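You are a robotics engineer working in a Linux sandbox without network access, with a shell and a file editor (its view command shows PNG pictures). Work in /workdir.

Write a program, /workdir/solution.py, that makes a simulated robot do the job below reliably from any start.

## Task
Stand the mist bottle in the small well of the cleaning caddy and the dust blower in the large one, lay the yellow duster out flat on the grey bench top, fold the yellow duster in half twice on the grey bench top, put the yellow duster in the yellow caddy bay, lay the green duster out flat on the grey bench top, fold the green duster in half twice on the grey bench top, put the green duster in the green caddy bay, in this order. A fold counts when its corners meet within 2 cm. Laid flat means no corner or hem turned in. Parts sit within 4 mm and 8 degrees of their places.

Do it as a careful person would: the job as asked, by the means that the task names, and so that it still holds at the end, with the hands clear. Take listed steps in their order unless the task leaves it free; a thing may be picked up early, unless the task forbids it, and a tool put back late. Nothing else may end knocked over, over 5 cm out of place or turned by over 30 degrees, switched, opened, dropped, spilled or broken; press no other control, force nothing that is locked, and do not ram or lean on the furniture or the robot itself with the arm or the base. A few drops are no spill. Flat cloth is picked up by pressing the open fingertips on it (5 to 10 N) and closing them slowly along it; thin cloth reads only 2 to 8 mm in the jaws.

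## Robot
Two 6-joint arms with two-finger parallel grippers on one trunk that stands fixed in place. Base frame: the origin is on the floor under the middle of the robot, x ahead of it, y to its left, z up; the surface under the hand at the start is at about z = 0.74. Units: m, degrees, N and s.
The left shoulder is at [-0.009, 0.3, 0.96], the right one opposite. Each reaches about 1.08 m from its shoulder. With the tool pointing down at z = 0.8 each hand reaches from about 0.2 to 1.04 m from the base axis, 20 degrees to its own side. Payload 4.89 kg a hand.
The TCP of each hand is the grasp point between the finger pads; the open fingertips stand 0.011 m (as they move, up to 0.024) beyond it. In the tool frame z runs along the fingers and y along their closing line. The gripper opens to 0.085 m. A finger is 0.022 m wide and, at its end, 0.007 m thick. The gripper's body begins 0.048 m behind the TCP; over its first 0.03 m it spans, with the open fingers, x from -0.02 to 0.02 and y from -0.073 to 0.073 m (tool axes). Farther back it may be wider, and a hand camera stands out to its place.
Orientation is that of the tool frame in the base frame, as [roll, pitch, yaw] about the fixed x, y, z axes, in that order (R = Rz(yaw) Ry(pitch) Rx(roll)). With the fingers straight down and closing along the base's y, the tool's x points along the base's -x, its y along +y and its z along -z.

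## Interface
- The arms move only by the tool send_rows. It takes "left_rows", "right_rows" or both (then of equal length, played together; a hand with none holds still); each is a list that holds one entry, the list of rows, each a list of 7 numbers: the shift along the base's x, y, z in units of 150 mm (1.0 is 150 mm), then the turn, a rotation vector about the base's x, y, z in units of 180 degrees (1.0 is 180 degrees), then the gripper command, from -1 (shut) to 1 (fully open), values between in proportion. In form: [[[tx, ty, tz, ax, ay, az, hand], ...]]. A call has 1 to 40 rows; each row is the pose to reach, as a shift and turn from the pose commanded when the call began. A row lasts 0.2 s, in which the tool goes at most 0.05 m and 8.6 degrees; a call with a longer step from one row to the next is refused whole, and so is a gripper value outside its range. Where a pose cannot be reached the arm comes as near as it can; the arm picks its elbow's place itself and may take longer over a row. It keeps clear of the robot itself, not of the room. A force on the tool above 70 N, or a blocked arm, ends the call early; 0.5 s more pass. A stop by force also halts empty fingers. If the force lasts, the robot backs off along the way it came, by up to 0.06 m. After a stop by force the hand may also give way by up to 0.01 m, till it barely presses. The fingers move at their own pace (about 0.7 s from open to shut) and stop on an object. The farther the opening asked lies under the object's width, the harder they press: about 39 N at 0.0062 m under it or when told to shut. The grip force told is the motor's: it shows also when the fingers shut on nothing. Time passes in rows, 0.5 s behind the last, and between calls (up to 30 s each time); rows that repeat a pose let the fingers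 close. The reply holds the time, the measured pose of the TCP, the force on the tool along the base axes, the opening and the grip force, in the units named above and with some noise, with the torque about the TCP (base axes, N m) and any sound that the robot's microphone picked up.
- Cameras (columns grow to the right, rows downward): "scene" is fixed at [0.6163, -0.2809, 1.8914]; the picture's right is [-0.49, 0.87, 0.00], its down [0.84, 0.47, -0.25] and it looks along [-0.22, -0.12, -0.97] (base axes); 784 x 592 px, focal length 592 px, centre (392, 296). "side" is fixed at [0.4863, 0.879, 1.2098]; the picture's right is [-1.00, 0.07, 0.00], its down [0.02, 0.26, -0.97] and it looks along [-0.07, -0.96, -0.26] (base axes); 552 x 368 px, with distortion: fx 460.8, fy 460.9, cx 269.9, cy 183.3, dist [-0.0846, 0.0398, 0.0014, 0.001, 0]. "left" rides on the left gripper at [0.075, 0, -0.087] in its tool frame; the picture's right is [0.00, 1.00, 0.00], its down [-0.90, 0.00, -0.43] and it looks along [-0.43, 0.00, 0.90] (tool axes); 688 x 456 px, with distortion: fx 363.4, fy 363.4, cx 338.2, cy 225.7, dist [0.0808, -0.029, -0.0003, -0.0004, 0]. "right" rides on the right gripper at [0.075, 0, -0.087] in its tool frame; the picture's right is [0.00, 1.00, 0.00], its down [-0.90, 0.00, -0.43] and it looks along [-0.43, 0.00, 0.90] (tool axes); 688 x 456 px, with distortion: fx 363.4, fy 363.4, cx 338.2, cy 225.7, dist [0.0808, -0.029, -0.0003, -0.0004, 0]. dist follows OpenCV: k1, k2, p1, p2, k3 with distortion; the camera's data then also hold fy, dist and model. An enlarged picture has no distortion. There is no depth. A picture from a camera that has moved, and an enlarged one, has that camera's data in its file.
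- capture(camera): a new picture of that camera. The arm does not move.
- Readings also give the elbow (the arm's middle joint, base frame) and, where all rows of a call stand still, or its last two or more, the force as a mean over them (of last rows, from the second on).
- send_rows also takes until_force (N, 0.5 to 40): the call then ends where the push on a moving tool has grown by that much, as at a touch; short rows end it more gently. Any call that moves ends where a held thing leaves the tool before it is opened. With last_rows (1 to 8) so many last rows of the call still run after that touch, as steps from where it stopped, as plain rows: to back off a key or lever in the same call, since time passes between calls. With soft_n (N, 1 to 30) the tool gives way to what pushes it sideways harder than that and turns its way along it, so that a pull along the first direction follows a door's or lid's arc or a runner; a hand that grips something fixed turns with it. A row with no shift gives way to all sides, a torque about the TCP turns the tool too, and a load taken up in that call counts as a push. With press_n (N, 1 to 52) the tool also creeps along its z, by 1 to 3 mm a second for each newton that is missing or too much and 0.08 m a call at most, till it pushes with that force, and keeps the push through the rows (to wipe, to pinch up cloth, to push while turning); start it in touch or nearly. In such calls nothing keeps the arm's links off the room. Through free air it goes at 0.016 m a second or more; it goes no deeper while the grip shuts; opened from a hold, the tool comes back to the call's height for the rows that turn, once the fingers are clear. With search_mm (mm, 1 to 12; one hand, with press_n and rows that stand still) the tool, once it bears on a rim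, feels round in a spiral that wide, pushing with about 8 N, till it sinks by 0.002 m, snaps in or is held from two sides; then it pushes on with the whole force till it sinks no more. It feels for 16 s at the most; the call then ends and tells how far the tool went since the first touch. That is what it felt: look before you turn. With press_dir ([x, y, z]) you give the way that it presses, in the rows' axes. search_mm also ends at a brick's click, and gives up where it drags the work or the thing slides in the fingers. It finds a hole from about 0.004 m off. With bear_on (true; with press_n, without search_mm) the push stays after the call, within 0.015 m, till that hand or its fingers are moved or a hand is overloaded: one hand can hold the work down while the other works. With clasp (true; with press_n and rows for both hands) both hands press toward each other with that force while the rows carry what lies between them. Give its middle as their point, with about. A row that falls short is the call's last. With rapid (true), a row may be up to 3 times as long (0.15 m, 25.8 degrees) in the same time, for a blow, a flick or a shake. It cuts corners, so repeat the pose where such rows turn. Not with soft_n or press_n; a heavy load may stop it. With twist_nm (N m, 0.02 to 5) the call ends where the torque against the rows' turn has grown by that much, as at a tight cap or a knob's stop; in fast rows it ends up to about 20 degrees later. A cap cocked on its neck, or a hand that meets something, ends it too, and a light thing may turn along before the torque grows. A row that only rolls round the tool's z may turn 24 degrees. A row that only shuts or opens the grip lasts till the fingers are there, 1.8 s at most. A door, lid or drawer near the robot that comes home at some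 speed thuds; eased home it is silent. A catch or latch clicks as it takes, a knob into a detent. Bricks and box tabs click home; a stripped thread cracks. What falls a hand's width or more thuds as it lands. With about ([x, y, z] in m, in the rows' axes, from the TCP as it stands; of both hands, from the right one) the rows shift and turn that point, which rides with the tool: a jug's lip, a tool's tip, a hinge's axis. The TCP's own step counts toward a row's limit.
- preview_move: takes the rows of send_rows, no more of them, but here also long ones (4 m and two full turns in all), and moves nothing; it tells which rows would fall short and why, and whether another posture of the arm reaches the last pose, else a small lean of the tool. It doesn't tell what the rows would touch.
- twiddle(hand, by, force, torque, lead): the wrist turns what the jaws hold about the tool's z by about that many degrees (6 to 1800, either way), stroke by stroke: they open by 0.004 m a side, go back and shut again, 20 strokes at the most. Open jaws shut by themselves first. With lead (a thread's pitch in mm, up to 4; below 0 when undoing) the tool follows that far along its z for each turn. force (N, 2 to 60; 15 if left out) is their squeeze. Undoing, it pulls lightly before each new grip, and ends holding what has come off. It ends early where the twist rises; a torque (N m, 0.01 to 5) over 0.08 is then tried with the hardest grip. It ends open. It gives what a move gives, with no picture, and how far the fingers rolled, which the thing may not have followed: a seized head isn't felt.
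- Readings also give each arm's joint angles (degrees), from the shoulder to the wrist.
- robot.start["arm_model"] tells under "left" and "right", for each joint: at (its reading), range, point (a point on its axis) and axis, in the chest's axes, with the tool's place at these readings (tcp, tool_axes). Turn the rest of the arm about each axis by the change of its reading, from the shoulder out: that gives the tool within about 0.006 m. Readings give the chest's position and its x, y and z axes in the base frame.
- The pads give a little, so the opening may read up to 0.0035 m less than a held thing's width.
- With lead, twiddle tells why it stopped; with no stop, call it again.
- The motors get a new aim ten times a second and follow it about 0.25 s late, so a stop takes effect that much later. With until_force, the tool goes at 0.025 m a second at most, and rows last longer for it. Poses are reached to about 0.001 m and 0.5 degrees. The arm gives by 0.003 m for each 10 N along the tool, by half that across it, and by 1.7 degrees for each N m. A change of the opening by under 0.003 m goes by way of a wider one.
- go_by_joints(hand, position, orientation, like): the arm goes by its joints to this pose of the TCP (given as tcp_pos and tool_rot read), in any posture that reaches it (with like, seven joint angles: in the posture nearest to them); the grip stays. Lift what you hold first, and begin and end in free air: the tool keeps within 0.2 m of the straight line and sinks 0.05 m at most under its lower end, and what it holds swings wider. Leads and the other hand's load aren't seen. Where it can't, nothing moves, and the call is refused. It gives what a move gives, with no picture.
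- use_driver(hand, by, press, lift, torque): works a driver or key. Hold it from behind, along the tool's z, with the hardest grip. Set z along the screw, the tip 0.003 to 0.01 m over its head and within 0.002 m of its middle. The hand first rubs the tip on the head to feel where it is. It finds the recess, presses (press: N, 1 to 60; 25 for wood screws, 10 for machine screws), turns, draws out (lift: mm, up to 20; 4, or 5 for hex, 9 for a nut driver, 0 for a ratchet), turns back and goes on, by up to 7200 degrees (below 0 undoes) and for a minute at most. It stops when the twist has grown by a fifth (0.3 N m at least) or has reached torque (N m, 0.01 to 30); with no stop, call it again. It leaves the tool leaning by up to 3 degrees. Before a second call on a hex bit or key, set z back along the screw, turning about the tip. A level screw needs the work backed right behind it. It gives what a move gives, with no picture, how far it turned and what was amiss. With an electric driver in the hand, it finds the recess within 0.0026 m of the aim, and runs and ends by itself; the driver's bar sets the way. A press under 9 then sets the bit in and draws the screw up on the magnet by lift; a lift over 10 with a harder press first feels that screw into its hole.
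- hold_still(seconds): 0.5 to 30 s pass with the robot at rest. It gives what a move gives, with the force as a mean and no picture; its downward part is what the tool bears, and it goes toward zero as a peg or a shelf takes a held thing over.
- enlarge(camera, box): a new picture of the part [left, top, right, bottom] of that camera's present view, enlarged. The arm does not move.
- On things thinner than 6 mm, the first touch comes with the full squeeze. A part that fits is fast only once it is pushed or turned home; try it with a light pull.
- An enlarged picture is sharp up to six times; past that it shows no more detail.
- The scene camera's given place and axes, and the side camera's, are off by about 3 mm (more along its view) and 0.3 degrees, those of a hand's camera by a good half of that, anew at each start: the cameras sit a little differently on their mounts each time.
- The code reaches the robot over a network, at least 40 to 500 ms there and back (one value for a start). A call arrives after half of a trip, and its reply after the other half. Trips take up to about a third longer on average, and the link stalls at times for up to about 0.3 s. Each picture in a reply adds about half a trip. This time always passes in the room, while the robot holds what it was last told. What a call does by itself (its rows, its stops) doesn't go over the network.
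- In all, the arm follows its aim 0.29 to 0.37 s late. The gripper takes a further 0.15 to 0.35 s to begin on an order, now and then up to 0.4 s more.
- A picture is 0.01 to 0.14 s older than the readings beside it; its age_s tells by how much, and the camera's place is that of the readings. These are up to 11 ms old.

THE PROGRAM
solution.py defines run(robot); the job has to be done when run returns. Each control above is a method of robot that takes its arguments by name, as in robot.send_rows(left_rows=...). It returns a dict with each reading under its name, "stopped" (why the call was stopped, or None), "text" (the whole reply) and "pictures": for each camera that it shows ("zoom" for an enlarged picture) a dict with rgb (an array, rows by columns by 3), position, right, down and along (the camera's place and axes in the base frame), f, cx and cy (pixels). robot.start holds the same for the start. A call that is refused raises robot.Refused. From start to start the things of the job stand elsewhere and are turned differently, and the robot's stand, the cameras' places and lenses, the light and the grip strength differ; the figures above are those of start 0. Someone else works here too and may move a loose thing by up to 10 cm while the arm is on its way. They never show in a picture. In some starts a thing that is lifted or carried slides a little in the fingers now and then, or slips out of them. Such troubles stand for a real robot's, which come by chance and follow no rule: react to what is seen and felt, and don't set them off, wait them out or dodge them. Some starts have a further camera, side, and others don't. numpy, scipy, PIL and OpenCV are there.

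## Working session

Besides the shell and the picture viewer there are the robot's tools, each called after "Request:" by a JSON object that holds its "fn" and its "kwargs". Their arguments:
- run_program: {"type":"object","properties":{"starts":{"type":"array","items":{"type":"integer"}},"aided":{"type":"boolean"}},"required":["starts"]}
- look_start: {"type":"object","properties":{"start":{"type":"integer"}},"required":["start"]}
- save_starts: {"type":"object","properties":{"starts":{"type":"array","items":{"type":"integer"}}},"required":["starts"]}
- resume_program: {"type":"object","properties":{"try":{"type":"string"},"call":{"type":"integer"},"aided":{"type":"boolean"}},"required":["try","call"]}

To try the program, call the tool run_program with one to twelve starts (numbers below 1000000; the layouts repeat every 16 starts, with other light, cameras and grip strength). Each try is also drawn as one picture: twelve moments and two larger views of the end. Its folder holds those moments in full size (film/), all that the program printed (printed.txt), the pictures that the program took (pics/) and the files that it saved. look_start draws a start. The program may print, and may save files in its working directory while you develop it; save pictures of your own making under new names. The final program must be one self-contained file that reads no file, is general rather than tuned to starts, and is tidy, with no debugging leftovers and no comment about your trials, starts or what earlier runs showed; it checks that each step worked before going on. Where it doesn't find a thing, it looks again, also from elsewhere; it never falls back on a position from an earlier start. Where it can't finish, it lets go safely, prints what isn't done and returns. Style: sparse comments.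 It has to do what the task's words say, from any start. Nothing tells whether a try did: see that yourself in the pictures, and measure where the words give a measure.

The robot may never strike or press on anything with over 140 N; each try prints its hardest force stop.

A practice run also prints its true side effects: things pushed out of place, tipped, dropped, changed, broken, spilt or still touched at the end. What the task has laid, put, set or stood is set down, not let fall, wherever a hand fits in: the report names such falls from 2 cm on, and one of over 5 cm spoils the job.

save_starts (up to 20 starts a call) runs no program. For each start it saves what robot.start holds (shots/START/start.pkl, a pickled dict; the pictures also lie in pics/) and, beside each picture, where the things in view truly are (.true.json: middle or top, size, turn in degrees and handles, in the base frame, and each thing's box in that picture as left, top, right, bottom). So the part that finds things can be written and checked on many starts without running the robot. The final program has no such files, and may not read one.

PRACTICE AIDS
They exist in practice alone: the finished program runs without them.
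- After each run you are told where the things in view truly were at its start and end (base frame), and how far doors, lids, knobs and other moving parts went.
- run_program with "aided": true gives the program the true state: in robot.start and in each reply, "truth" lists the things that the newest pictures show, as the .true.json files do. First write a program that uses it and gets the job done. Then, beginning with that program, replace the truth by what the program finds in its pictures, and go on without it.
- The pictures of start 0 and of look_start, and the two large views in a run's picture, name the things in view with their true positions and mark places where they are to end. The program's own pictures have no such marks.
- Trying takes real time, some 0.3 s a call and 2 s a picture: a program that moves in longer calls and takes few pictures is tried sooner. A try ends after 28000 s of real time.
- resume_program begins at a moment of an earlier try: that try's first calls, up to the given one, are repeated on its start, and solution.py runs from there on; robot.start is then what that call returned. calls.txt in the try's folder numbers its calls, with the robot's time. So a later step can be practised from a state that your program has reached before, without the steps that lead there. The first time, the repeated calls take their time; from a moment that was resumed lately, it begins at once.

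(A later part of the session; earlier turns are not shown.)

```bash
cd /workdir; python3 dev/story.py 024 2>&1 | cut -c1-900
```

```text
208 [1088|3052|c403] STEPbottle p i STEPblower p i searched STEPyellow TIGHT [01:0.20] T [02:0.31] 20- [03:0.45] 21+ [04:0.74] 18- [05:0.92] d d [06:0.98] tilt20 FOLD1 [07:0.49 g14] tilt24 FOLD2 C4.6/3.6 [08:0.26] REDO [09:0.26] 6+ [10:0.23] 9+ [11:0.20] T [12:0.21] 9- [13:0.21] 13- [14:0.21] T [15:0.33] 25- [16:0.47] 19+ [17:0.86] d d [18:0.94] d d [19:0.95] d [20:0.98] tilt20 FOLD1 [21:0.50 g8] tilt24 FOLD2 C3.8/4.2 [22:0.26 g29] STOW [23:0.27] BAY32/0 [24:0.27] T [25:0.30] 15+ END4 CRASH
211 [1024|3034|c448] STEPbottle p i STEPblower M(out of reach left [0.4) p i STEPyellow TIGHT [01:0.20] T [02:0.16] 25- [03:0.50] 20+ [04:0.67] 20- [05:0.81] d d [06:0.89] d d [07:0.94] d d [08:0.93] brush TIGHT [09:0.88] d d [10:0.96] tilt20 FOLD1 [11:0.49 g8] tilt24 FOLD2 C3.1/3.3 [12:0.26 g26] STOW [13:0.27] BAY26/0 STEPgreen [14:0.23] T [15:0.20] 12+ [16:0.23] 29- [17:0.42] 19+ [18:0.79] 19- [19:0.97] tilt20 FOLD1 [20:0.48 g1] tilt24 FOLD2 C4.3/4.0 [21:0.25] REDO [22:0.25] 11+ TIGHT [23:0.21] 10- [24:0.25] T [25:0.38] 12+ [26:0.38] 22- [27:0.34] T [28:0.42] 18+ END3 CRASH
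213 [1232|3220|c477] STEPbottle p i searched STEPblower p i STEPyellow TIGHT [01:0.20] T [02:0.45] 24+ [03:0.44] 14- [04:0.35] T [05:0.40] 23- [06:0.54] 20+ [07:0.91] d d [08:0.96] tilt20 FOLD1 [09:0.49 g5] tilt24 FOLD2 C5.3/6.3 [10:0.27 g33] REDO [11:0.27] 6+ [12:0.13] T [13:0.41] 26+ [14:0.44] 18- [15:0.89] d d [16:0.86] d d [17:0.89] cannot brush TIGHT [18:0.85] brush TIGHT [19:0.89] FLIP 21- [20:0.69] M(the cloth is not in) [21:0.64] 17- [22:0.89] d d [23:0.90] cannot cannot cannot d d [24:0.91] cannot brush [25:0.83] cannot d d [26:0.95] tilt20 FOLD1 [27:0.48 g1] tilt24 FOLD2 C4.2/3.4 [28:0.24 g13] STOW [29:0.24] BAY25/0 STEPgreen [30:0.23] T [31:0.22] 7+ END3 CRASH
218 [1008|3085|c452] STEPbottle p i searched STEPblower p i STEPyellow [01:0.20] T [02:0.35] 25- [03:0.36] M(the cloth is not in) [04:0.35] T [05:0.35] 25+ [06:0.40] 13- [07:0.55] 22- [08:0.96] d [09:0.99] tilt20 FOLD1 [10:0.49 g3] tilt40 FOLD2 C3.4/3.4 [11:0.27] REDO [12:0.27] 7+ [13:0.27] 5+ [14:0.23] T [15:0.28] 24+ [16:0.21] 15+ [17:0.23] T [18:0.29] 15+ [19:0.32] 12+ [20:0.30] T [21:0.44] 18- [22:0.68] 18+ [23:0.82] 21- [24:0.92] cannot d d [25:0.94] d [26:0.85] 21- [27:0.89] cannot d d [28:0.99] tilt20 FOLD1 [29:0.49 g4] tilt40 FOLD2 C3.8/3.1 [30:0.26 g35] REDO END4 CRASH
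220 [1043|3059|c495] STEPbottle p i STEPblower p i STEPyellow [01:0.20] T [02:0.46] 10- [03:0.32] 11- [04:0.32] T [05:0.28] 10- [06:0.28] 11- [07:0.54] 20- [08:0.95] d cannot [09:0.95] d d [10:0.99] tilt20 FOLD1 [11:0.49 g2] tilt40 FOLD2 C4.8/2.4 [12:0.25 g13] STOW [13:0.24] BAY12/0 STEPgreen [14:0.24] T M(the duster is out of) [16:0.19] T [17:0.26] 13+ [18:0.39] 18- [19:0.76] 15- [20:0.76] 13- [21:0.69] 14- [22:0.75] 15- [23:0.76] T [24:0.51] 21- [25:0.68] 20+ [26:0.94] d d [27:0.94] brush [28:0.92] d [29:0.95] brush [30:0.93] d cannot [31:0.95] FLIP 21- [32:0.73] M(the cloth is not in) END3 CRASH
223 [936|3061|c399] STEPbottle p i STEPblower p i STEPyellow [01:0.20] T [02:0.18] 21- [03:0.22] 21+ [04:0.21] T [05:0.34] 20+ TIGHT [06:0.69] 20- [07:0.91] d d [08:0.94] brush [09:0.79] 21+ [10:0.95] d [11:0.97] tilt20 FOLD1 [12:0.49 g12] tilt24 FOLD2 C4.1/6.5 [13:0.25 g38] REDO [14:0.25] 7- [15:0.23] 7+ [16:0.23] T [17:0.23] 11- [18:0.26] 12+ [19:0.26] T [20:0.24] 12+ [21:0.20] 9+ [22:0.20] T [23:0.32] 17- [24:0.37] 20- [25:0.38] T END4 CRASH
227 [1070|3041|c483] STEPbottle p M(the mist bottle has mo) p i STEPblower p i STEPyellow [01:0.20] T [02:0.26] 33+ [03:0.45] 24- [04:0.73] 21- [05:0.95] d [06:0.98] tilt20 FOLD1 [07:0.49 g13] tilt25 FOLD2 C2.8/3.2 [08:0.25] REDO [09:0.25] 6+ [10:0.24] 7- [11:0.21] T TIGHT [12:0.40] 17- [13:0.42] 17- [14:0.41] T TIGHT [15:0.35] 17- [16:0.79] 18- [17:0.90] d d [18:0.93] brush TIGHT [19:0.88] cannot cannot cannot 20- [20:0.93] d d [21:0.97] brush TIGHT [22:0.86] brush [23:0.91] d d [24:0.93] d [25:0.92] d d TIGHT [26:0.97] tilt20 FOLD1 [27:0.48] REDO [28:0.48] 20- [29:0.46] 19- [30:0.46] T [31:0.58] 18- [32:0.87] d cannot END4 CRASH
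228 [1185|3113|c556] STEPbottle p i STEPblower p i STEPyellow TIGHT [01:0.21] T [02:0.38] 12+ [03:0.69] M(the cloth is not in) [04:0.66] 16- [05:0.76] 19- [06:0.98] tilt20 FOLD1 [07:0.50] REDO [08:0.50] 20- [09:0.48] 20- [10:0.49] T [11:0.45] 16- [12:0.42] 16- [13:0.83] d d [14:0.89] cannot d d [15:0.94] cannot cannot brush [16:0.95] d d [17:0.98] d [18:0.99] tilt20 FOLD1 [19:0.49 g1000] REDO [20:0.50] 19- [21:0.48] 18- [22:0.90] d d [23:0.95] d d [24:0.96] d [25:0.92] d d [26:0.96] d cannot [27:0.94] cannot d cannot TIGHT [28:0.94] 20- [29:0.94] d d [30:0.95] brush [31:0.91] d [32:0.92] d d [33:0.99] d [34:0.97] tilt20 FOLD1 [35:0.50] REDO [36:0.50] 21- [37:0.48] 20- [38:0.47] T [39:0.31] 19+ END4 CRASH
230 [1104|3124|c445] STEPbottle p i searched STEPblower p i STEPyellow [01:0.20] T [02:0.42] 15+ [03:0.84] 22- [04:0.86] d d [05:0.87] d d [06:0.87] d d [07:0.87] d d [08:0.88] d d [09:0.97] d [10:0.97] tilt20 FOLD1 [11:0.50 g16] tilt25 FOLD2 C4.0/3.3 [12:0.26 g38] REDO [13:0.26] 10+ [14:0.19] 8- [15:0.20] T [16:0.22] 6+ [17:0.20] 7- [18:0.24] T [19:0.57] 11+ [20:0.72] 21- [21:0.97] d [22:0.95] d [23:0.97] tilt20 FOLD1 [24:0.50 g14] tilt25 FOLD2 C3.7/3.3 [25:0.25 g20] STOW [26:0.25] BAY13/0 STEPgreen [27:0.23] T [28:0.20] M(the cloth is not in) [29:0.19] 15- END3 CRASH
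235 [1064|3011|c496] STEPbottle p i searched STEPblower p i searched STEPyellow [01:0.20] T [02:0.38] 32- [03:0.62] 19+ [04:0.96] d [05:0.98] tilt20 FOLD1 [06:0.49 g1000] REDO [07:0.49] 20- [08:0.48] 20- [09:0.48] T [10:0.42] 17- [11:0.45] 18- [12:0.46] T [13:0.43] 24- [14:0.69] 20+ [15:0.93] d d [16:0.96] tilt20 FOLD1 [17:0.50 g8] tilt25 FOLD2 C4.1/3.3 [18:0.22 g5] STOW [19:0.27] BAY37/0 [20:0.27] T [21:0.33] 18+ [22:0.59] 22- [23:0.94] brush [24:0.88] d d [25:0.94] brush [26:0.94] FLIP 21+ [27:0.73] 20+ [28:0.95] cannot brush [29:0.89] d [30:0.92] brush [31:0.93] FLIP 20- [32:0.73] 20- [33:0.91] d d END4 CRASH
237 [1062|3014|c473] STEPbottle p i searched STEPblower p i STEPyellow [01:0.20] T [02:0.16] T [03:0.60] 17+ [04:0.66] 22- [05:0.88] d [06:0.86] cannot cannot brush [07:0.86] brush [08:0.86] FLIP 20- TIGHT [09:0.73] 21- [10:0.97] tilt20 FOLD1 [11:0.49 g3] tilt25 FOLD2 C3.5/8.3 [12:0.27 g37] REDO [13:0.27] 13+ TIGHT [14:0.23] 10- [15:0.27] T [16:0.30] 21+ TIGHT [17:0.33] 16- [18:0.34] T [19:0.35] 17- [20:0.33] 5- [21:0.31] T [22:0.31] 18- [23:0.39] 18+ [24:0.41] 16- [25:0.68] 18- [26:0.88] d d TIGHT [27:0.90] brush [28:0.90] d [29:0.91] brush [30:0.90] FLIP 21- [31:0.70] 22- END4 CRASH
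239 [1121|3015|c499] STEPbottle p i searched STEPblower p i searched STEPyellow TIGHT [01:0.20] T [02:0.17] 7+ [03:0.22] 6- [04:0.23] T [05:0.23] 16+ [06:0.24] 19- [07:0.37] 18+ [08:0.75] 20- [09:0.92] d d [10:0.94] d [11:0.98] d [12:0.95] d [13:0.95] d [14:0.95] d [15:0.95] 20- [16:0.97] d [17:0.96] d [18:0.97] d [19:0.97] d [20:0.97] d [21:0.97] d [22:0.93] 20+ [23:0.98] d [24:0.94] tilt20 FOLD1 [25:0.49 g10] tilt25 FOLD2 C4.6/3.1 [26:0.24 g17] STOW [27:0.25] BAY19/0 STEPgreen [28:0.22] T [29:0.21] 14+ [30:0.28] 30- [31:0.33] 20+ [32:0.67] 23- [33:0.94] d d [34:1.00] tilt20 FOLD1 [35:0.48 g1000] REDO END3 CRASH
```

```bash
cd /workdir; sed -n 1,345p dev/cloth.py
```

```text
from hands import *  #D
SIZE = 0.29
KEEN = 53
SKEW = way(-71)
P = dict(tilt2=25, limit=1e9, gap=0.02)  #D

Spot = namedtuple('Spot', 'middle inner cost shift slant', defaults=(0.0, 1, np.zeros(3)))
Stance = namedtuple('Stance', 'cost middle inner shift yaw lean R balls')


def quadrilateral(xy):
    """The four outermost points, anticlockwise from the far left."""
    hull = cv2.convexHull(xy[:, :2].astype(np.float32))[:, 0].astype(float)
    pick = [int(np.argmax(hull @ way(45 + 90 * k)[:2])) for k in range(4)]
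    for k in list(range(4)) * 3:
        d = hull[pick[(k + 1) % 4]] - hull[pick[k - 1]]
        pick[k] = int(np.argmax(hull @ vec(d[1], -d[0])))
    return np.c_[hull[pick], np.zeros(4)]


def squared(xy):
    """Where the lines along the four sides of an outline meet, anticlockwise from the far left."""
    quad, lines = quadrilateral(xy), []
    for a, b in zip(quad, np.roll(quad, -1, 0)):
        u = unit(b - a)
        s, off = (xy - a) @ u / max(norm(b - a), 1e-6), (xy - a) @ cross(UP, u)
        side = xy[(np.abs(s - 0.5) < 0.38) & (np.abs(off) < 0.035), :2].astype(np.float32)
        if len(side) < 10:
            return quad
        dx, dy, x, y = cv2.fitLine(side, cv2.DIST_L1, 0, 1e-5, 1e-3).ravel()
        lines.append(cross(vec(x, y, 1), vec(x + dx, y + dy, 1)))
    meet = np.array([cross(lines[k - 1], lines[k]) for k in range(4)])
    meet = meet * XY / np.where(np.abs(meet[:, 2:]) > 1e-6, meet[:, 2:], 1e-6)
    return np.where(np.linalg.norm(meet - quad, axis=1, keepdims=True) < 0.05, meet, quad)


class Duster(Outline):
    def __init__(self, relief):
        super().__init__(relief)
        self.share = cv2.contourArea(self.xy[:, :2].astype(np.float32)) / SIZE ** 2
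        self.middle = (self.xy.min(0) + self.xy.max(0)) / 2
        inner = cv2.erode(relief.mask.astype(np.uint8), disc(5)) > 0
        self.top = float(np.percentile(relief.height[inner], 99.5)) if inner.any() else 0.0
        self.corners = {int(i): self.corner(i) for i in self.peaks(35)}
        self.quad = squared(self.xy)
        self.sides = np.linalg.norm(np.roll(self.quad, -1, 0) - self.quad, axis=1)
        self.tips = np.array([self.xy[np.argmin(np.linalg.norm(self.xy - p, axis=1))] for p in self.quad])
        self.blunt = np.linalg.norm(self.tips - self.quad, axis=1)
        self.keen = np.array([self.keenness[np.linalg.norm(self.xy - p, axis=1) < 0.025].max() for p in self.tips])
        self.turned = self.blunt * (self.keen < KEEN)
        quad = self.quad[:, :2].astype(np.float32)
        self.wavy = max(abs(cv2.pointPolygonTest(quad, tuple(map(float, p[:2])), True)) for p in self.xy)
        spokes = [turn(UP, -90 * k) @ (p - self.quad.mean(0)) for k, p in enumerate(self.quad)]
        self.square = self.quad.mean(0) + [turn(UP, 90 * k) @ unit(sum(spokes)) * SIZE / 2 ** 0.5 for k in range(4)]

    def slack(self, i, j):
        """How much nearer two corners lie than those of a flat duster."""
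        return norm(self.square[i] - self.square[j]) - norm(self.tips[i] - self.tips[j])

    def flat(self, leeway):
        return (self.share > 0.955 - 0.025 * leeway and self.sides.min() > SIZE - 0.011 - 0.01 * leeway and self.top < 0.018
                and self.wavy < 0.009 + 0.01 * leeway ** 2 and self.blunt.max() < 0.012 + 0.016 * leeway ** 2
                and self.turned.max() < 0.011 + 0.012 * leeway ** 4)

    def measured(self, spine):
        """How far each point of the rim lies along, and in from, the side that faces this way."""
        k = self.facing(spine)
        along = unit(self.quad[(k + 1) % 4] - self.quad[k])
        return (self.xy - self.quad[k]) @ along, (self.xy - self.quad[k]) @ cross(UP, along)

    def strip_gap(self):
        """How far apart the corners lie after one fold: what one layer is too long, the other is too short."""
        s, d = self.measured(SKEW)
        ends = [d[s < s.min() + 0.04].max(), d[s > s.max() - 0.04].max()]
        if min(ends) < 0.125 or np.ptp(s) < SIZE - 0.025 or self.share < 0.43 or self.top > 0.03:
            return 1.0
        return float(np.hypot(max(0, 2 * max(ends) + 0.004 - SIZE), max(0, np.ptp(s[d > 0.11]) - SIZE)))

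    def stack_gap(self):
        """The same after two folds."""
        s, d = self.measured(way(180))
        if d.max() < 0.12 or self.share < 0.205 or self.top > 0.05:
            return 1.0
        return float(np.hypot(max(0, 2 * d.max() + 0.006 - SIZE), max(0, 1.3 * (np.ptp(s[d > 0.7 * d.max()]) + 0.002 - SIZE / 2))))

    def hems(self, i):
        runs = [self.xy[self.part(i + 3 * s, 14, s)] for s in (1, -1)]
        return runs, [unit(p[-4:].mean(0) - p[:4].mean(0)) for p in runs]

    def corner(self, i):
        """How much a point of the rim looks like a corner of the cloth: square, thin, with straight hems."""
        runs, ways = self.hems(i)
        angle = np.degrees(np.arccos(np.clip(ways[0] @ ways[1], -1, 1)))
        wobble = max(np.abs((p - p.mean(0)) @ cross(UP, w)).max() for p, w in zip(runs, ways))
        thin = sorted(np.percentile(self.thick[self.part(i, 22, s)], 20) for s in (1, -1))
        return float(ramp(abs(angle - 86), 48, 12) * (0.7 + 0.3 * ramp(wobble, 0.005, 0.002))
                     * (0.2 + 0.45 * ramp(thin[0], 0.012, 0.006) + 0.35 * ramp(thin[1], 0.016, 0.006)))

    def apart(self, i, j):
        return min((i - j) % self.n, (j - i) % self.n) * self.STEP

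    def holds(self):
        """Points of the rim worth taking hold of: its corners, and where a hem runs out of sight."""
        found = dict(self.corners)
        thin = ndimage.minimum_filter1d(self.thick < 0.007, 21, mode='wrap')
        for i in np.flatnonzero(thin & ~(np.roll(thin, 1) & np.roll(thin, -1))):
            if all(self.apart(i, j) > 0.05 for j in found):
                found[int(i)] = 0.0
        return found

    def pairs(self, widest):
        """(promise, i, j) for holding up the rim from point i to point j; best are two neighbouring corners."""
        holds, found = self.holds(), []
        for i, j in itertools.permutations(holds, 2):
            part, d = self.part(i, (j - i) % self.n), norm(self.xy[i] - self.xy[j])
            if not 0.09 < d < widest or len(part) > self.n / 2:
                continue
            between = max([q for k, q in holds.items() if k in part[15:-15]], default=0)
            hem = np.mean(ramp(self.thick[part], 0.011, 0.006)) * ramp(d / len(part) / self.STEP, 0.75, 0.93)
            wide = (min(d, SIZE) - 4 * max(0, d - SIZE - 0.008)) / SIZE
            beyond = max(0, cv2.contourArea(self.xy[part, :2].astype(np.float32), True)) / SIZE ** 2
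            sure = 0.7 * holds[i] * holds[j] + 0.2 * (holds[i] + holds[j]) - 0.4 * between - 1.5 * beyond
            found.append((sure + wide * (0.7 + 0.6 * hem), i, j))
        return sorted(found, reverse=True)

    def spots(self, i, opening):
        """Ways to pinch the rim at point i."""
        _, ways = self.hems(i)
        d = unit(cross(UP, ways[0] - ways[1]))
        sharp = float(ramp(ways[0] @ ways[1], -0.9, -0.3))
        found = []
        for angle, deeper in itertools.product((0, -40, 40), (0, 0.018, 0.036) if self.share < 0.7 else (0,)):
            u = turn(UP, angle) @ d
            middle = self.xy[i] + d * (0.016 - 0.007 * (1 - sharp) + deeper) + u * opening / 2
            under = np.array([[middle + u * s + cross(UP, u) * t for s in np.linspace(-0.55, 0.65, 30) * opening]
                              for t in (-0.006, 0.006)])
            off = 1 - self.relief.covers(under).mean()
            hem = ramp(self.relief.seen(self.relief.lines, self.relief.behind(under)).max(1).min(), 0.025, 0.05)
            found.append(Spot(middle, u, abs(angle) / 100 + 2 * off + 20 * max(0, self.relief.at(under).max() - 0.007)
                              + 20 * deeper + 1.2 * hem * (1 - self.corners.get(i, 0))))
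        return sorted(found, key=lambda spot: spot.cost)[:4]

    def run(self, a, b):
        """Points from a to b and the length of cloth up to each."""
        line = np.linspace(a, b, 100)
        line[:, 2] = ndimage.gaussian_filter1d(self.relief.at(line), 1.5)
        return line * XY, np.r_[0, np.cumsum(np.linalg.norm(np.diff(line, axis=0), axis=1))]

    def facing(self, d):
        """The side whose outside looks most nearly along d."""
        return int(np.argmax([cross(unit(self.quad[(k + 1) % 4] - self.quad[k]), UP) @ d for k in range(4)]))

    def halfway(self, k, inset):
        """The middle of side k by length of cloth, this far inside the rim."""
        a, b = self.quad[k % 4], self.quad[(k + 1) % 4]
        along = unit(b - a)
        inward = cross(UP, along)
        line, s = self.run(a + along * 0.004 + inward * 0.02, b - along * 0.004 + inward * 0.02)
        p = line[np.searchsorted(s, s[-1] / 2)] - inward * 0.02
        rim = self.xy[np.abs((self.xy - p) @ along) < 0.012]
        rim = rim[np.linalg.norm(rim - p, axis=1) < 0.05]
        return p + inward * (inset + (np.median((rim - p) @ inward) if len(rim) else 0))


class Pinching(Lookout):
    """The pinches that work cloth."""

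    def stances(self, hand, spots, opening, z=FELT):
        """The ways for a hand to stand on any of these spots with both fingertips, cheapest first."""
        found = []
        for p, d, cost, shift, slant in spots:
            for yaw, lean in itertools.product((heading(d) - 90, heading(d) + 90), range(-40, 41, 8)):
                R = down(yaw, lean)
                t, end = touching(p, R, opening, z), touching(p + d * shift * opening / 2, R, 0, z)
                (span, roll), (last, _) = stretch(hand, t + UP * 0.03, R), stretch(hand, end, R)
                if max(span, last) > 0.808 or not -150 < roll < 160 or R[:, 2] @ slant < slant @ slant:
                    continue
                balls = np.vstack([body(hand, t, R, opening), gripper(end, R)])
                if self.room.gap(balls) > 0.002:
                    found.append(Stance(cost + abs(lean) / 60 + abs(wrap(yaw)) / 200, p, d, shift, yaw, lean, R, balls))
        return sorted(found, key=lambda s: s.cost)

    def plans(self, spots, opening, z=FELT):
        """(cost, stance of each hand) for one or two lists of spots, cheapest first."""
        found = []
        for hands in itertools.permutations(SIDE, len(spots)):
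            for both in itertools.product(*[self.stances(h, s, opening, z) for h, s in zip(hands, spots)]):
                found.append((sum(s.cost for s in both), dict(zip(hands, both))))
        return (p for p in sorted(found, key=lambda p: p[0]) if len(spots) == 1 or gap(*[s.balls for s in p[1].values()]) > 0.012)

    def above(self, plan, opening, z=FELT):
        goals = {h: self.rest(h) for h in SIDE}
        for h, s in plan.items():
            t = touching(s.middle, s.R, opening, z)
            goals[h] = [(t + UP * 0.04, reaching(h, t + UP * 0.04, s.R, 0.812), jaw(opening)), (t - s.R[:, 2] * 0.005, s.R)]
        return goals

    def press(self, hands, force, **options):
        for _ in range(3):
            self.a.play({h: [self.a.pose(h)] * 3 for h in hands}, press_n=force, **options)
            if min(self.a.force(h)[2] for h in hands) > 0.4 * force:
                break

    def pinch(self, plan, opening, z=FELT, force=6, alone=True):
        """Pinch up a pleat; with shift the inner finger stays where it is."""
        a = self.a
        self.travel({h: goal for h, goal in self.above(plan, opening, z).items() if alone or h in plan})
        self.press(plan, force)
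        for h in plan: log('pressed', state(a, h))  #D
        a.play({h: [(a.pos(h) + s.inner * s.shift * opening / 2 * f, a.rot(h), jaw(opening * (1 - f)))
                    for f in np.linspace(0, 1, 2 + int(opening / 0.006))[1:]] for h, s in plan.items()}, press_n=force)
        weak = [h for h in plan if a.now[h + '_finger_force'] < 22]
        if weak:
            a.play({h: [(a.pos(h), a.rot(h), g) for g in (jaw(max(0.0032, a.width(h) + 0.0005)), SHUT)] for h in weak})
        for h in plan: log('pinched', state(a, h))  #D
        self.check(plan)

    def unpinch(self, inner, opening, more=0.0):
        """Press the pleat's foot on the bench and draw it out flat with the outer finger."""
        a = self.a
        self.press(inner, 4)
        for h in inner: log('landed', state(a, h))  #D
        a.play({h: [(a.pos(h) - d * (opening / 2 + more) * f - a.rot(h)[:, 2] * (tip(opening * f) - tip(0)), a.rot(h), jaw(opening * f))
                    for f in np.linspace(0, 1, 8)[1:]] for h, d in inner.items()}, press_n=4)
        for h in inner: log('unpinched', state(a, h))  #D

    def holding(self, hand):
        return self.a.grip[hand] == SHUT and self.a.width(hand) > 0.00025

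    def check(self, hands, stopped=None):
        if stopped or not all(map(self.holding, hands)):
            raise Mishap(stopped or 'the cloth is not in the fingers')

    def carry(self, *steps, **options):
        self.check(steps[0], self.a.move({h: [s[h] for s in steps] for h in steps[0]}, **options))

    def tips(self, hand):
        return self.a.pos(hand) + self.a.rot(hand)[:, 2] * tip(0)

    @staticmethod
    def held(hand, q, R):
        """A pose like R that puts the shut fingertips at q."""
        for _ in range(2):
            R = reaching(hand, q - R[:, 2] * tip(0), R, 0.808)
        return q - R[:, 2] * tip(0), R, SHUT

    def level(self, hand, q, yaw, lean):
        """A pose with both shut fingertips level on q, leaning as nearly as asked as the arm can."""
        for other in sorted(range(-36, 37, 4), key=lambda x: abs(x - lean)):
            R = down(yaw, other)
            if stretch(hand, touching(q, R, 0, q[2]), R)[0] < 0.803:
                return touching(q, R, 0, q[2]), R, SHUT
        return self.held(hand, q, down(yaw))


class Laundry(Pinching):
    """The work on the dusters, done on the clear strip of bench between the caddy and the wall."""
    astray = True
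    n = 0  #D

    def survey(self, colour, low, high, tallest=0.07):
        """The relief of a duster within a rectangle of the bench, told apart from the bay's walls."""
        a, y = self.a, (low[1] + high[1]) / 2
        hand = 'right' if y < 0.03 else 'left'
        for x in max(0.3, low[0] + 0.12) - np.arange(0, 0.15, 0.01):
            spots = [vec(x, y + s * 0.055 * SIDE[hand], 1.135) for s in (-1, 1)]
            R = reaching(hand, spots[0], down())
            if x < 0.27 or a.expect(hand, (spots[1], R)).project(vec(low[0], y, TOP))[1] > -5:
                break
        grid = Grid(low, high, 0.0008)
        corners = [vec(x, y + s * (high[1] - y), TOP) for x in (low[0], high[0]) for s in (-0.9, 0.9)]
        self.travel({hand: [(spots[1], R, 1.0)], OTHER[hand]: self.rest(OTHER[hand])}, hold=2)
        first = a.zoom(hand, corners)
        a.move({hand: [(spots[0], R)]}, hold=2)
        second = a.zoom(hand, corners)
        relief = Relief(first, second, grid, colour, tallest, self.walls(colour, first.pos, grid))
        self.n += 1; self.name = f'L{self.n:02d}'; self.last = relief  #D
        pickle.dump((first.data, second.data, grid, colour, self.caddy), open(self.name + '.pkl', 'wb')); save(self.name + '.png', draw(relief))  #D
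        if relief.mask.sum() * grid.res ** 2 < 0.003:
            self.astray = True
            raise Mishap('the duster is out of sight')
        v = Duster(relief)
        log('look', self.name, hand, 'area', v.share, 'sides', v.sides, 'top', v.top, 'wavy', v.wavy, 'blunt', v.blunt, 'keen', v.keen.round(), 'gaps', v.strip_gap(), v.stack_gap())  #D
        return v

    def walls(self, colour, eye, grid):
        """Where the walls of a bay show in a raster of the bench."""
        mask = np.zeros(grid.shape, np.uint8)
        for wall in frame(self.bay(colour), BAY, heading(self.caddy.R[:, 0]), RIM, 0.004):
            points = cuboid(wall, FLOOR)
            cells = grid.cell(points + (points - eye) * points[:, 2:] / (eye[2] - TOP - points[:, 2:]))
            cv2.fillConvexPoly(mask, cv2.convexHull(cells.round().astype(np.int32)), 1)
        return cv2.dilate(mask, disc(2)) > 0

    def watch_caddy(self):
        """Find the caddy anew from right above it."""
        self.travel({'right': [(at(self.caddy.p + vec(-0.04, -0.03, 0), 1.135), down(), 1.0)], 'left': self.rest('left')}, hold=2)
        self.check_caddy([self.a.see('right').balanced()])

    def look(self, colour):
        return self.survey(colour, (self.near - 0.03, self.mid - 0.29), (self.wall + 0.02, self.mid + 0.29))

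    def mark(self, v, text, plan=None):  #D
        marks = [('l', v.xy[k], v.xy[k] - v.inward[k] * 0.004, (0, 255, 0)) for k in range(0, v.n, 3) if v.thick[k] < 0.007]  #D
        marks += [('t', v.xy[i], f'{q:.1f}') for i, q in v.corners.items() if q > 0.1]  #D
        marks += [('l', s.middle - s.inner * 0.02, s.middle + s.inner * 0.02, (255, 0, 255) if h == 'left' else (0, 255, 255)) for h, s in (plan or {}).items()]  #D
        save(self.name + '.png', draw(v.relief, marks + [('T', v.relief.grid.high - vec(0.035, 0.02), text)]))  #D

    def fetch(self, colour, opening=0.045):
        """Find a duster, take it by an outlying part, away from the other one, and trail it on the strip."""
        self.take_stock()
        place = self.heaps[colour]
        if place is None:
            raise Mishap('the duster is out of sight')
        v = self.survey(colour, place[:2] - 0.17, place[:2] + 0.17, 0.09)
        grid = v.relief.grid
        other = coloured(v.relief.rgb, 'green' if colour == 'yellow' else 'yellow').astype(np.uint8)
        apart = (ndimage.distance_transform_edt(cv2.morphologyEx(other, cv2.MORPH_OPEN, disc(4)) == 0) * grid.res
                 if other.sum() > 500 else np.ones(grid.shape))
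        spots = []
        for i, depth in itertools.product(range(0, v.n, 8), (0.03, 0.05)):
            u = v.inward[i]
            p = v.xy[i] + u * depth
            off = 1 - v.relief.covers(p + np.outer(np.linspace(-0.6, 0.6, 9), u * opening)).mean()
            crowded = max(0, 0.08 - v.relief.seen(apart, v.relief.behind(p[None]))[0])
            spots.append(Spot(p, u, 3 * off + 25 * crowded - 8 * norm(p - v.middle) + 0.2 * self.chance.random(), 0))
        spots.sort(key=lambda spot: spot.cost)
        for _, plan in itertools.chain.from_iterable(self.plans([spots[i:i + 30]], opening, TOP + 0.012) for i in range(0, len(spots), 30)):
            (hand, stance), = plan.items()
            z = TOP + max(0.012, v.relief.at(stance.middle[None])[0] - 0.02)
            if self.route(self.above(plan, opening, z))[0] > 0:
                self.mark(v, 'fetch', plan)  #D
                self.pinch(plan, opening, z, 7)
                self.carry({hand: self.held(hand, at(stance.middle, TOP + 0.47), stance.R)}, speed=0.15, hold=2)
                log('lifted', state(self.a, hand))  #D
                self.astray = False
                return self.trail(hand, opening, -SIDE[hand], 0.47)
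        raise Mishap('no hold within reach')

    def trail(self, hand, opening, s, height=0.32):
        """Hang what one hand holds and draw it out along the strip, toward the left or (s < 0) the right."""
        a = self.a
        R, here = a.rot(hand), self.tips(hand)
        x = self.near + 0.16
        top = vec(x, self.mid - 0.27 * s, TOP + max(0.37, height - 0.04))
```

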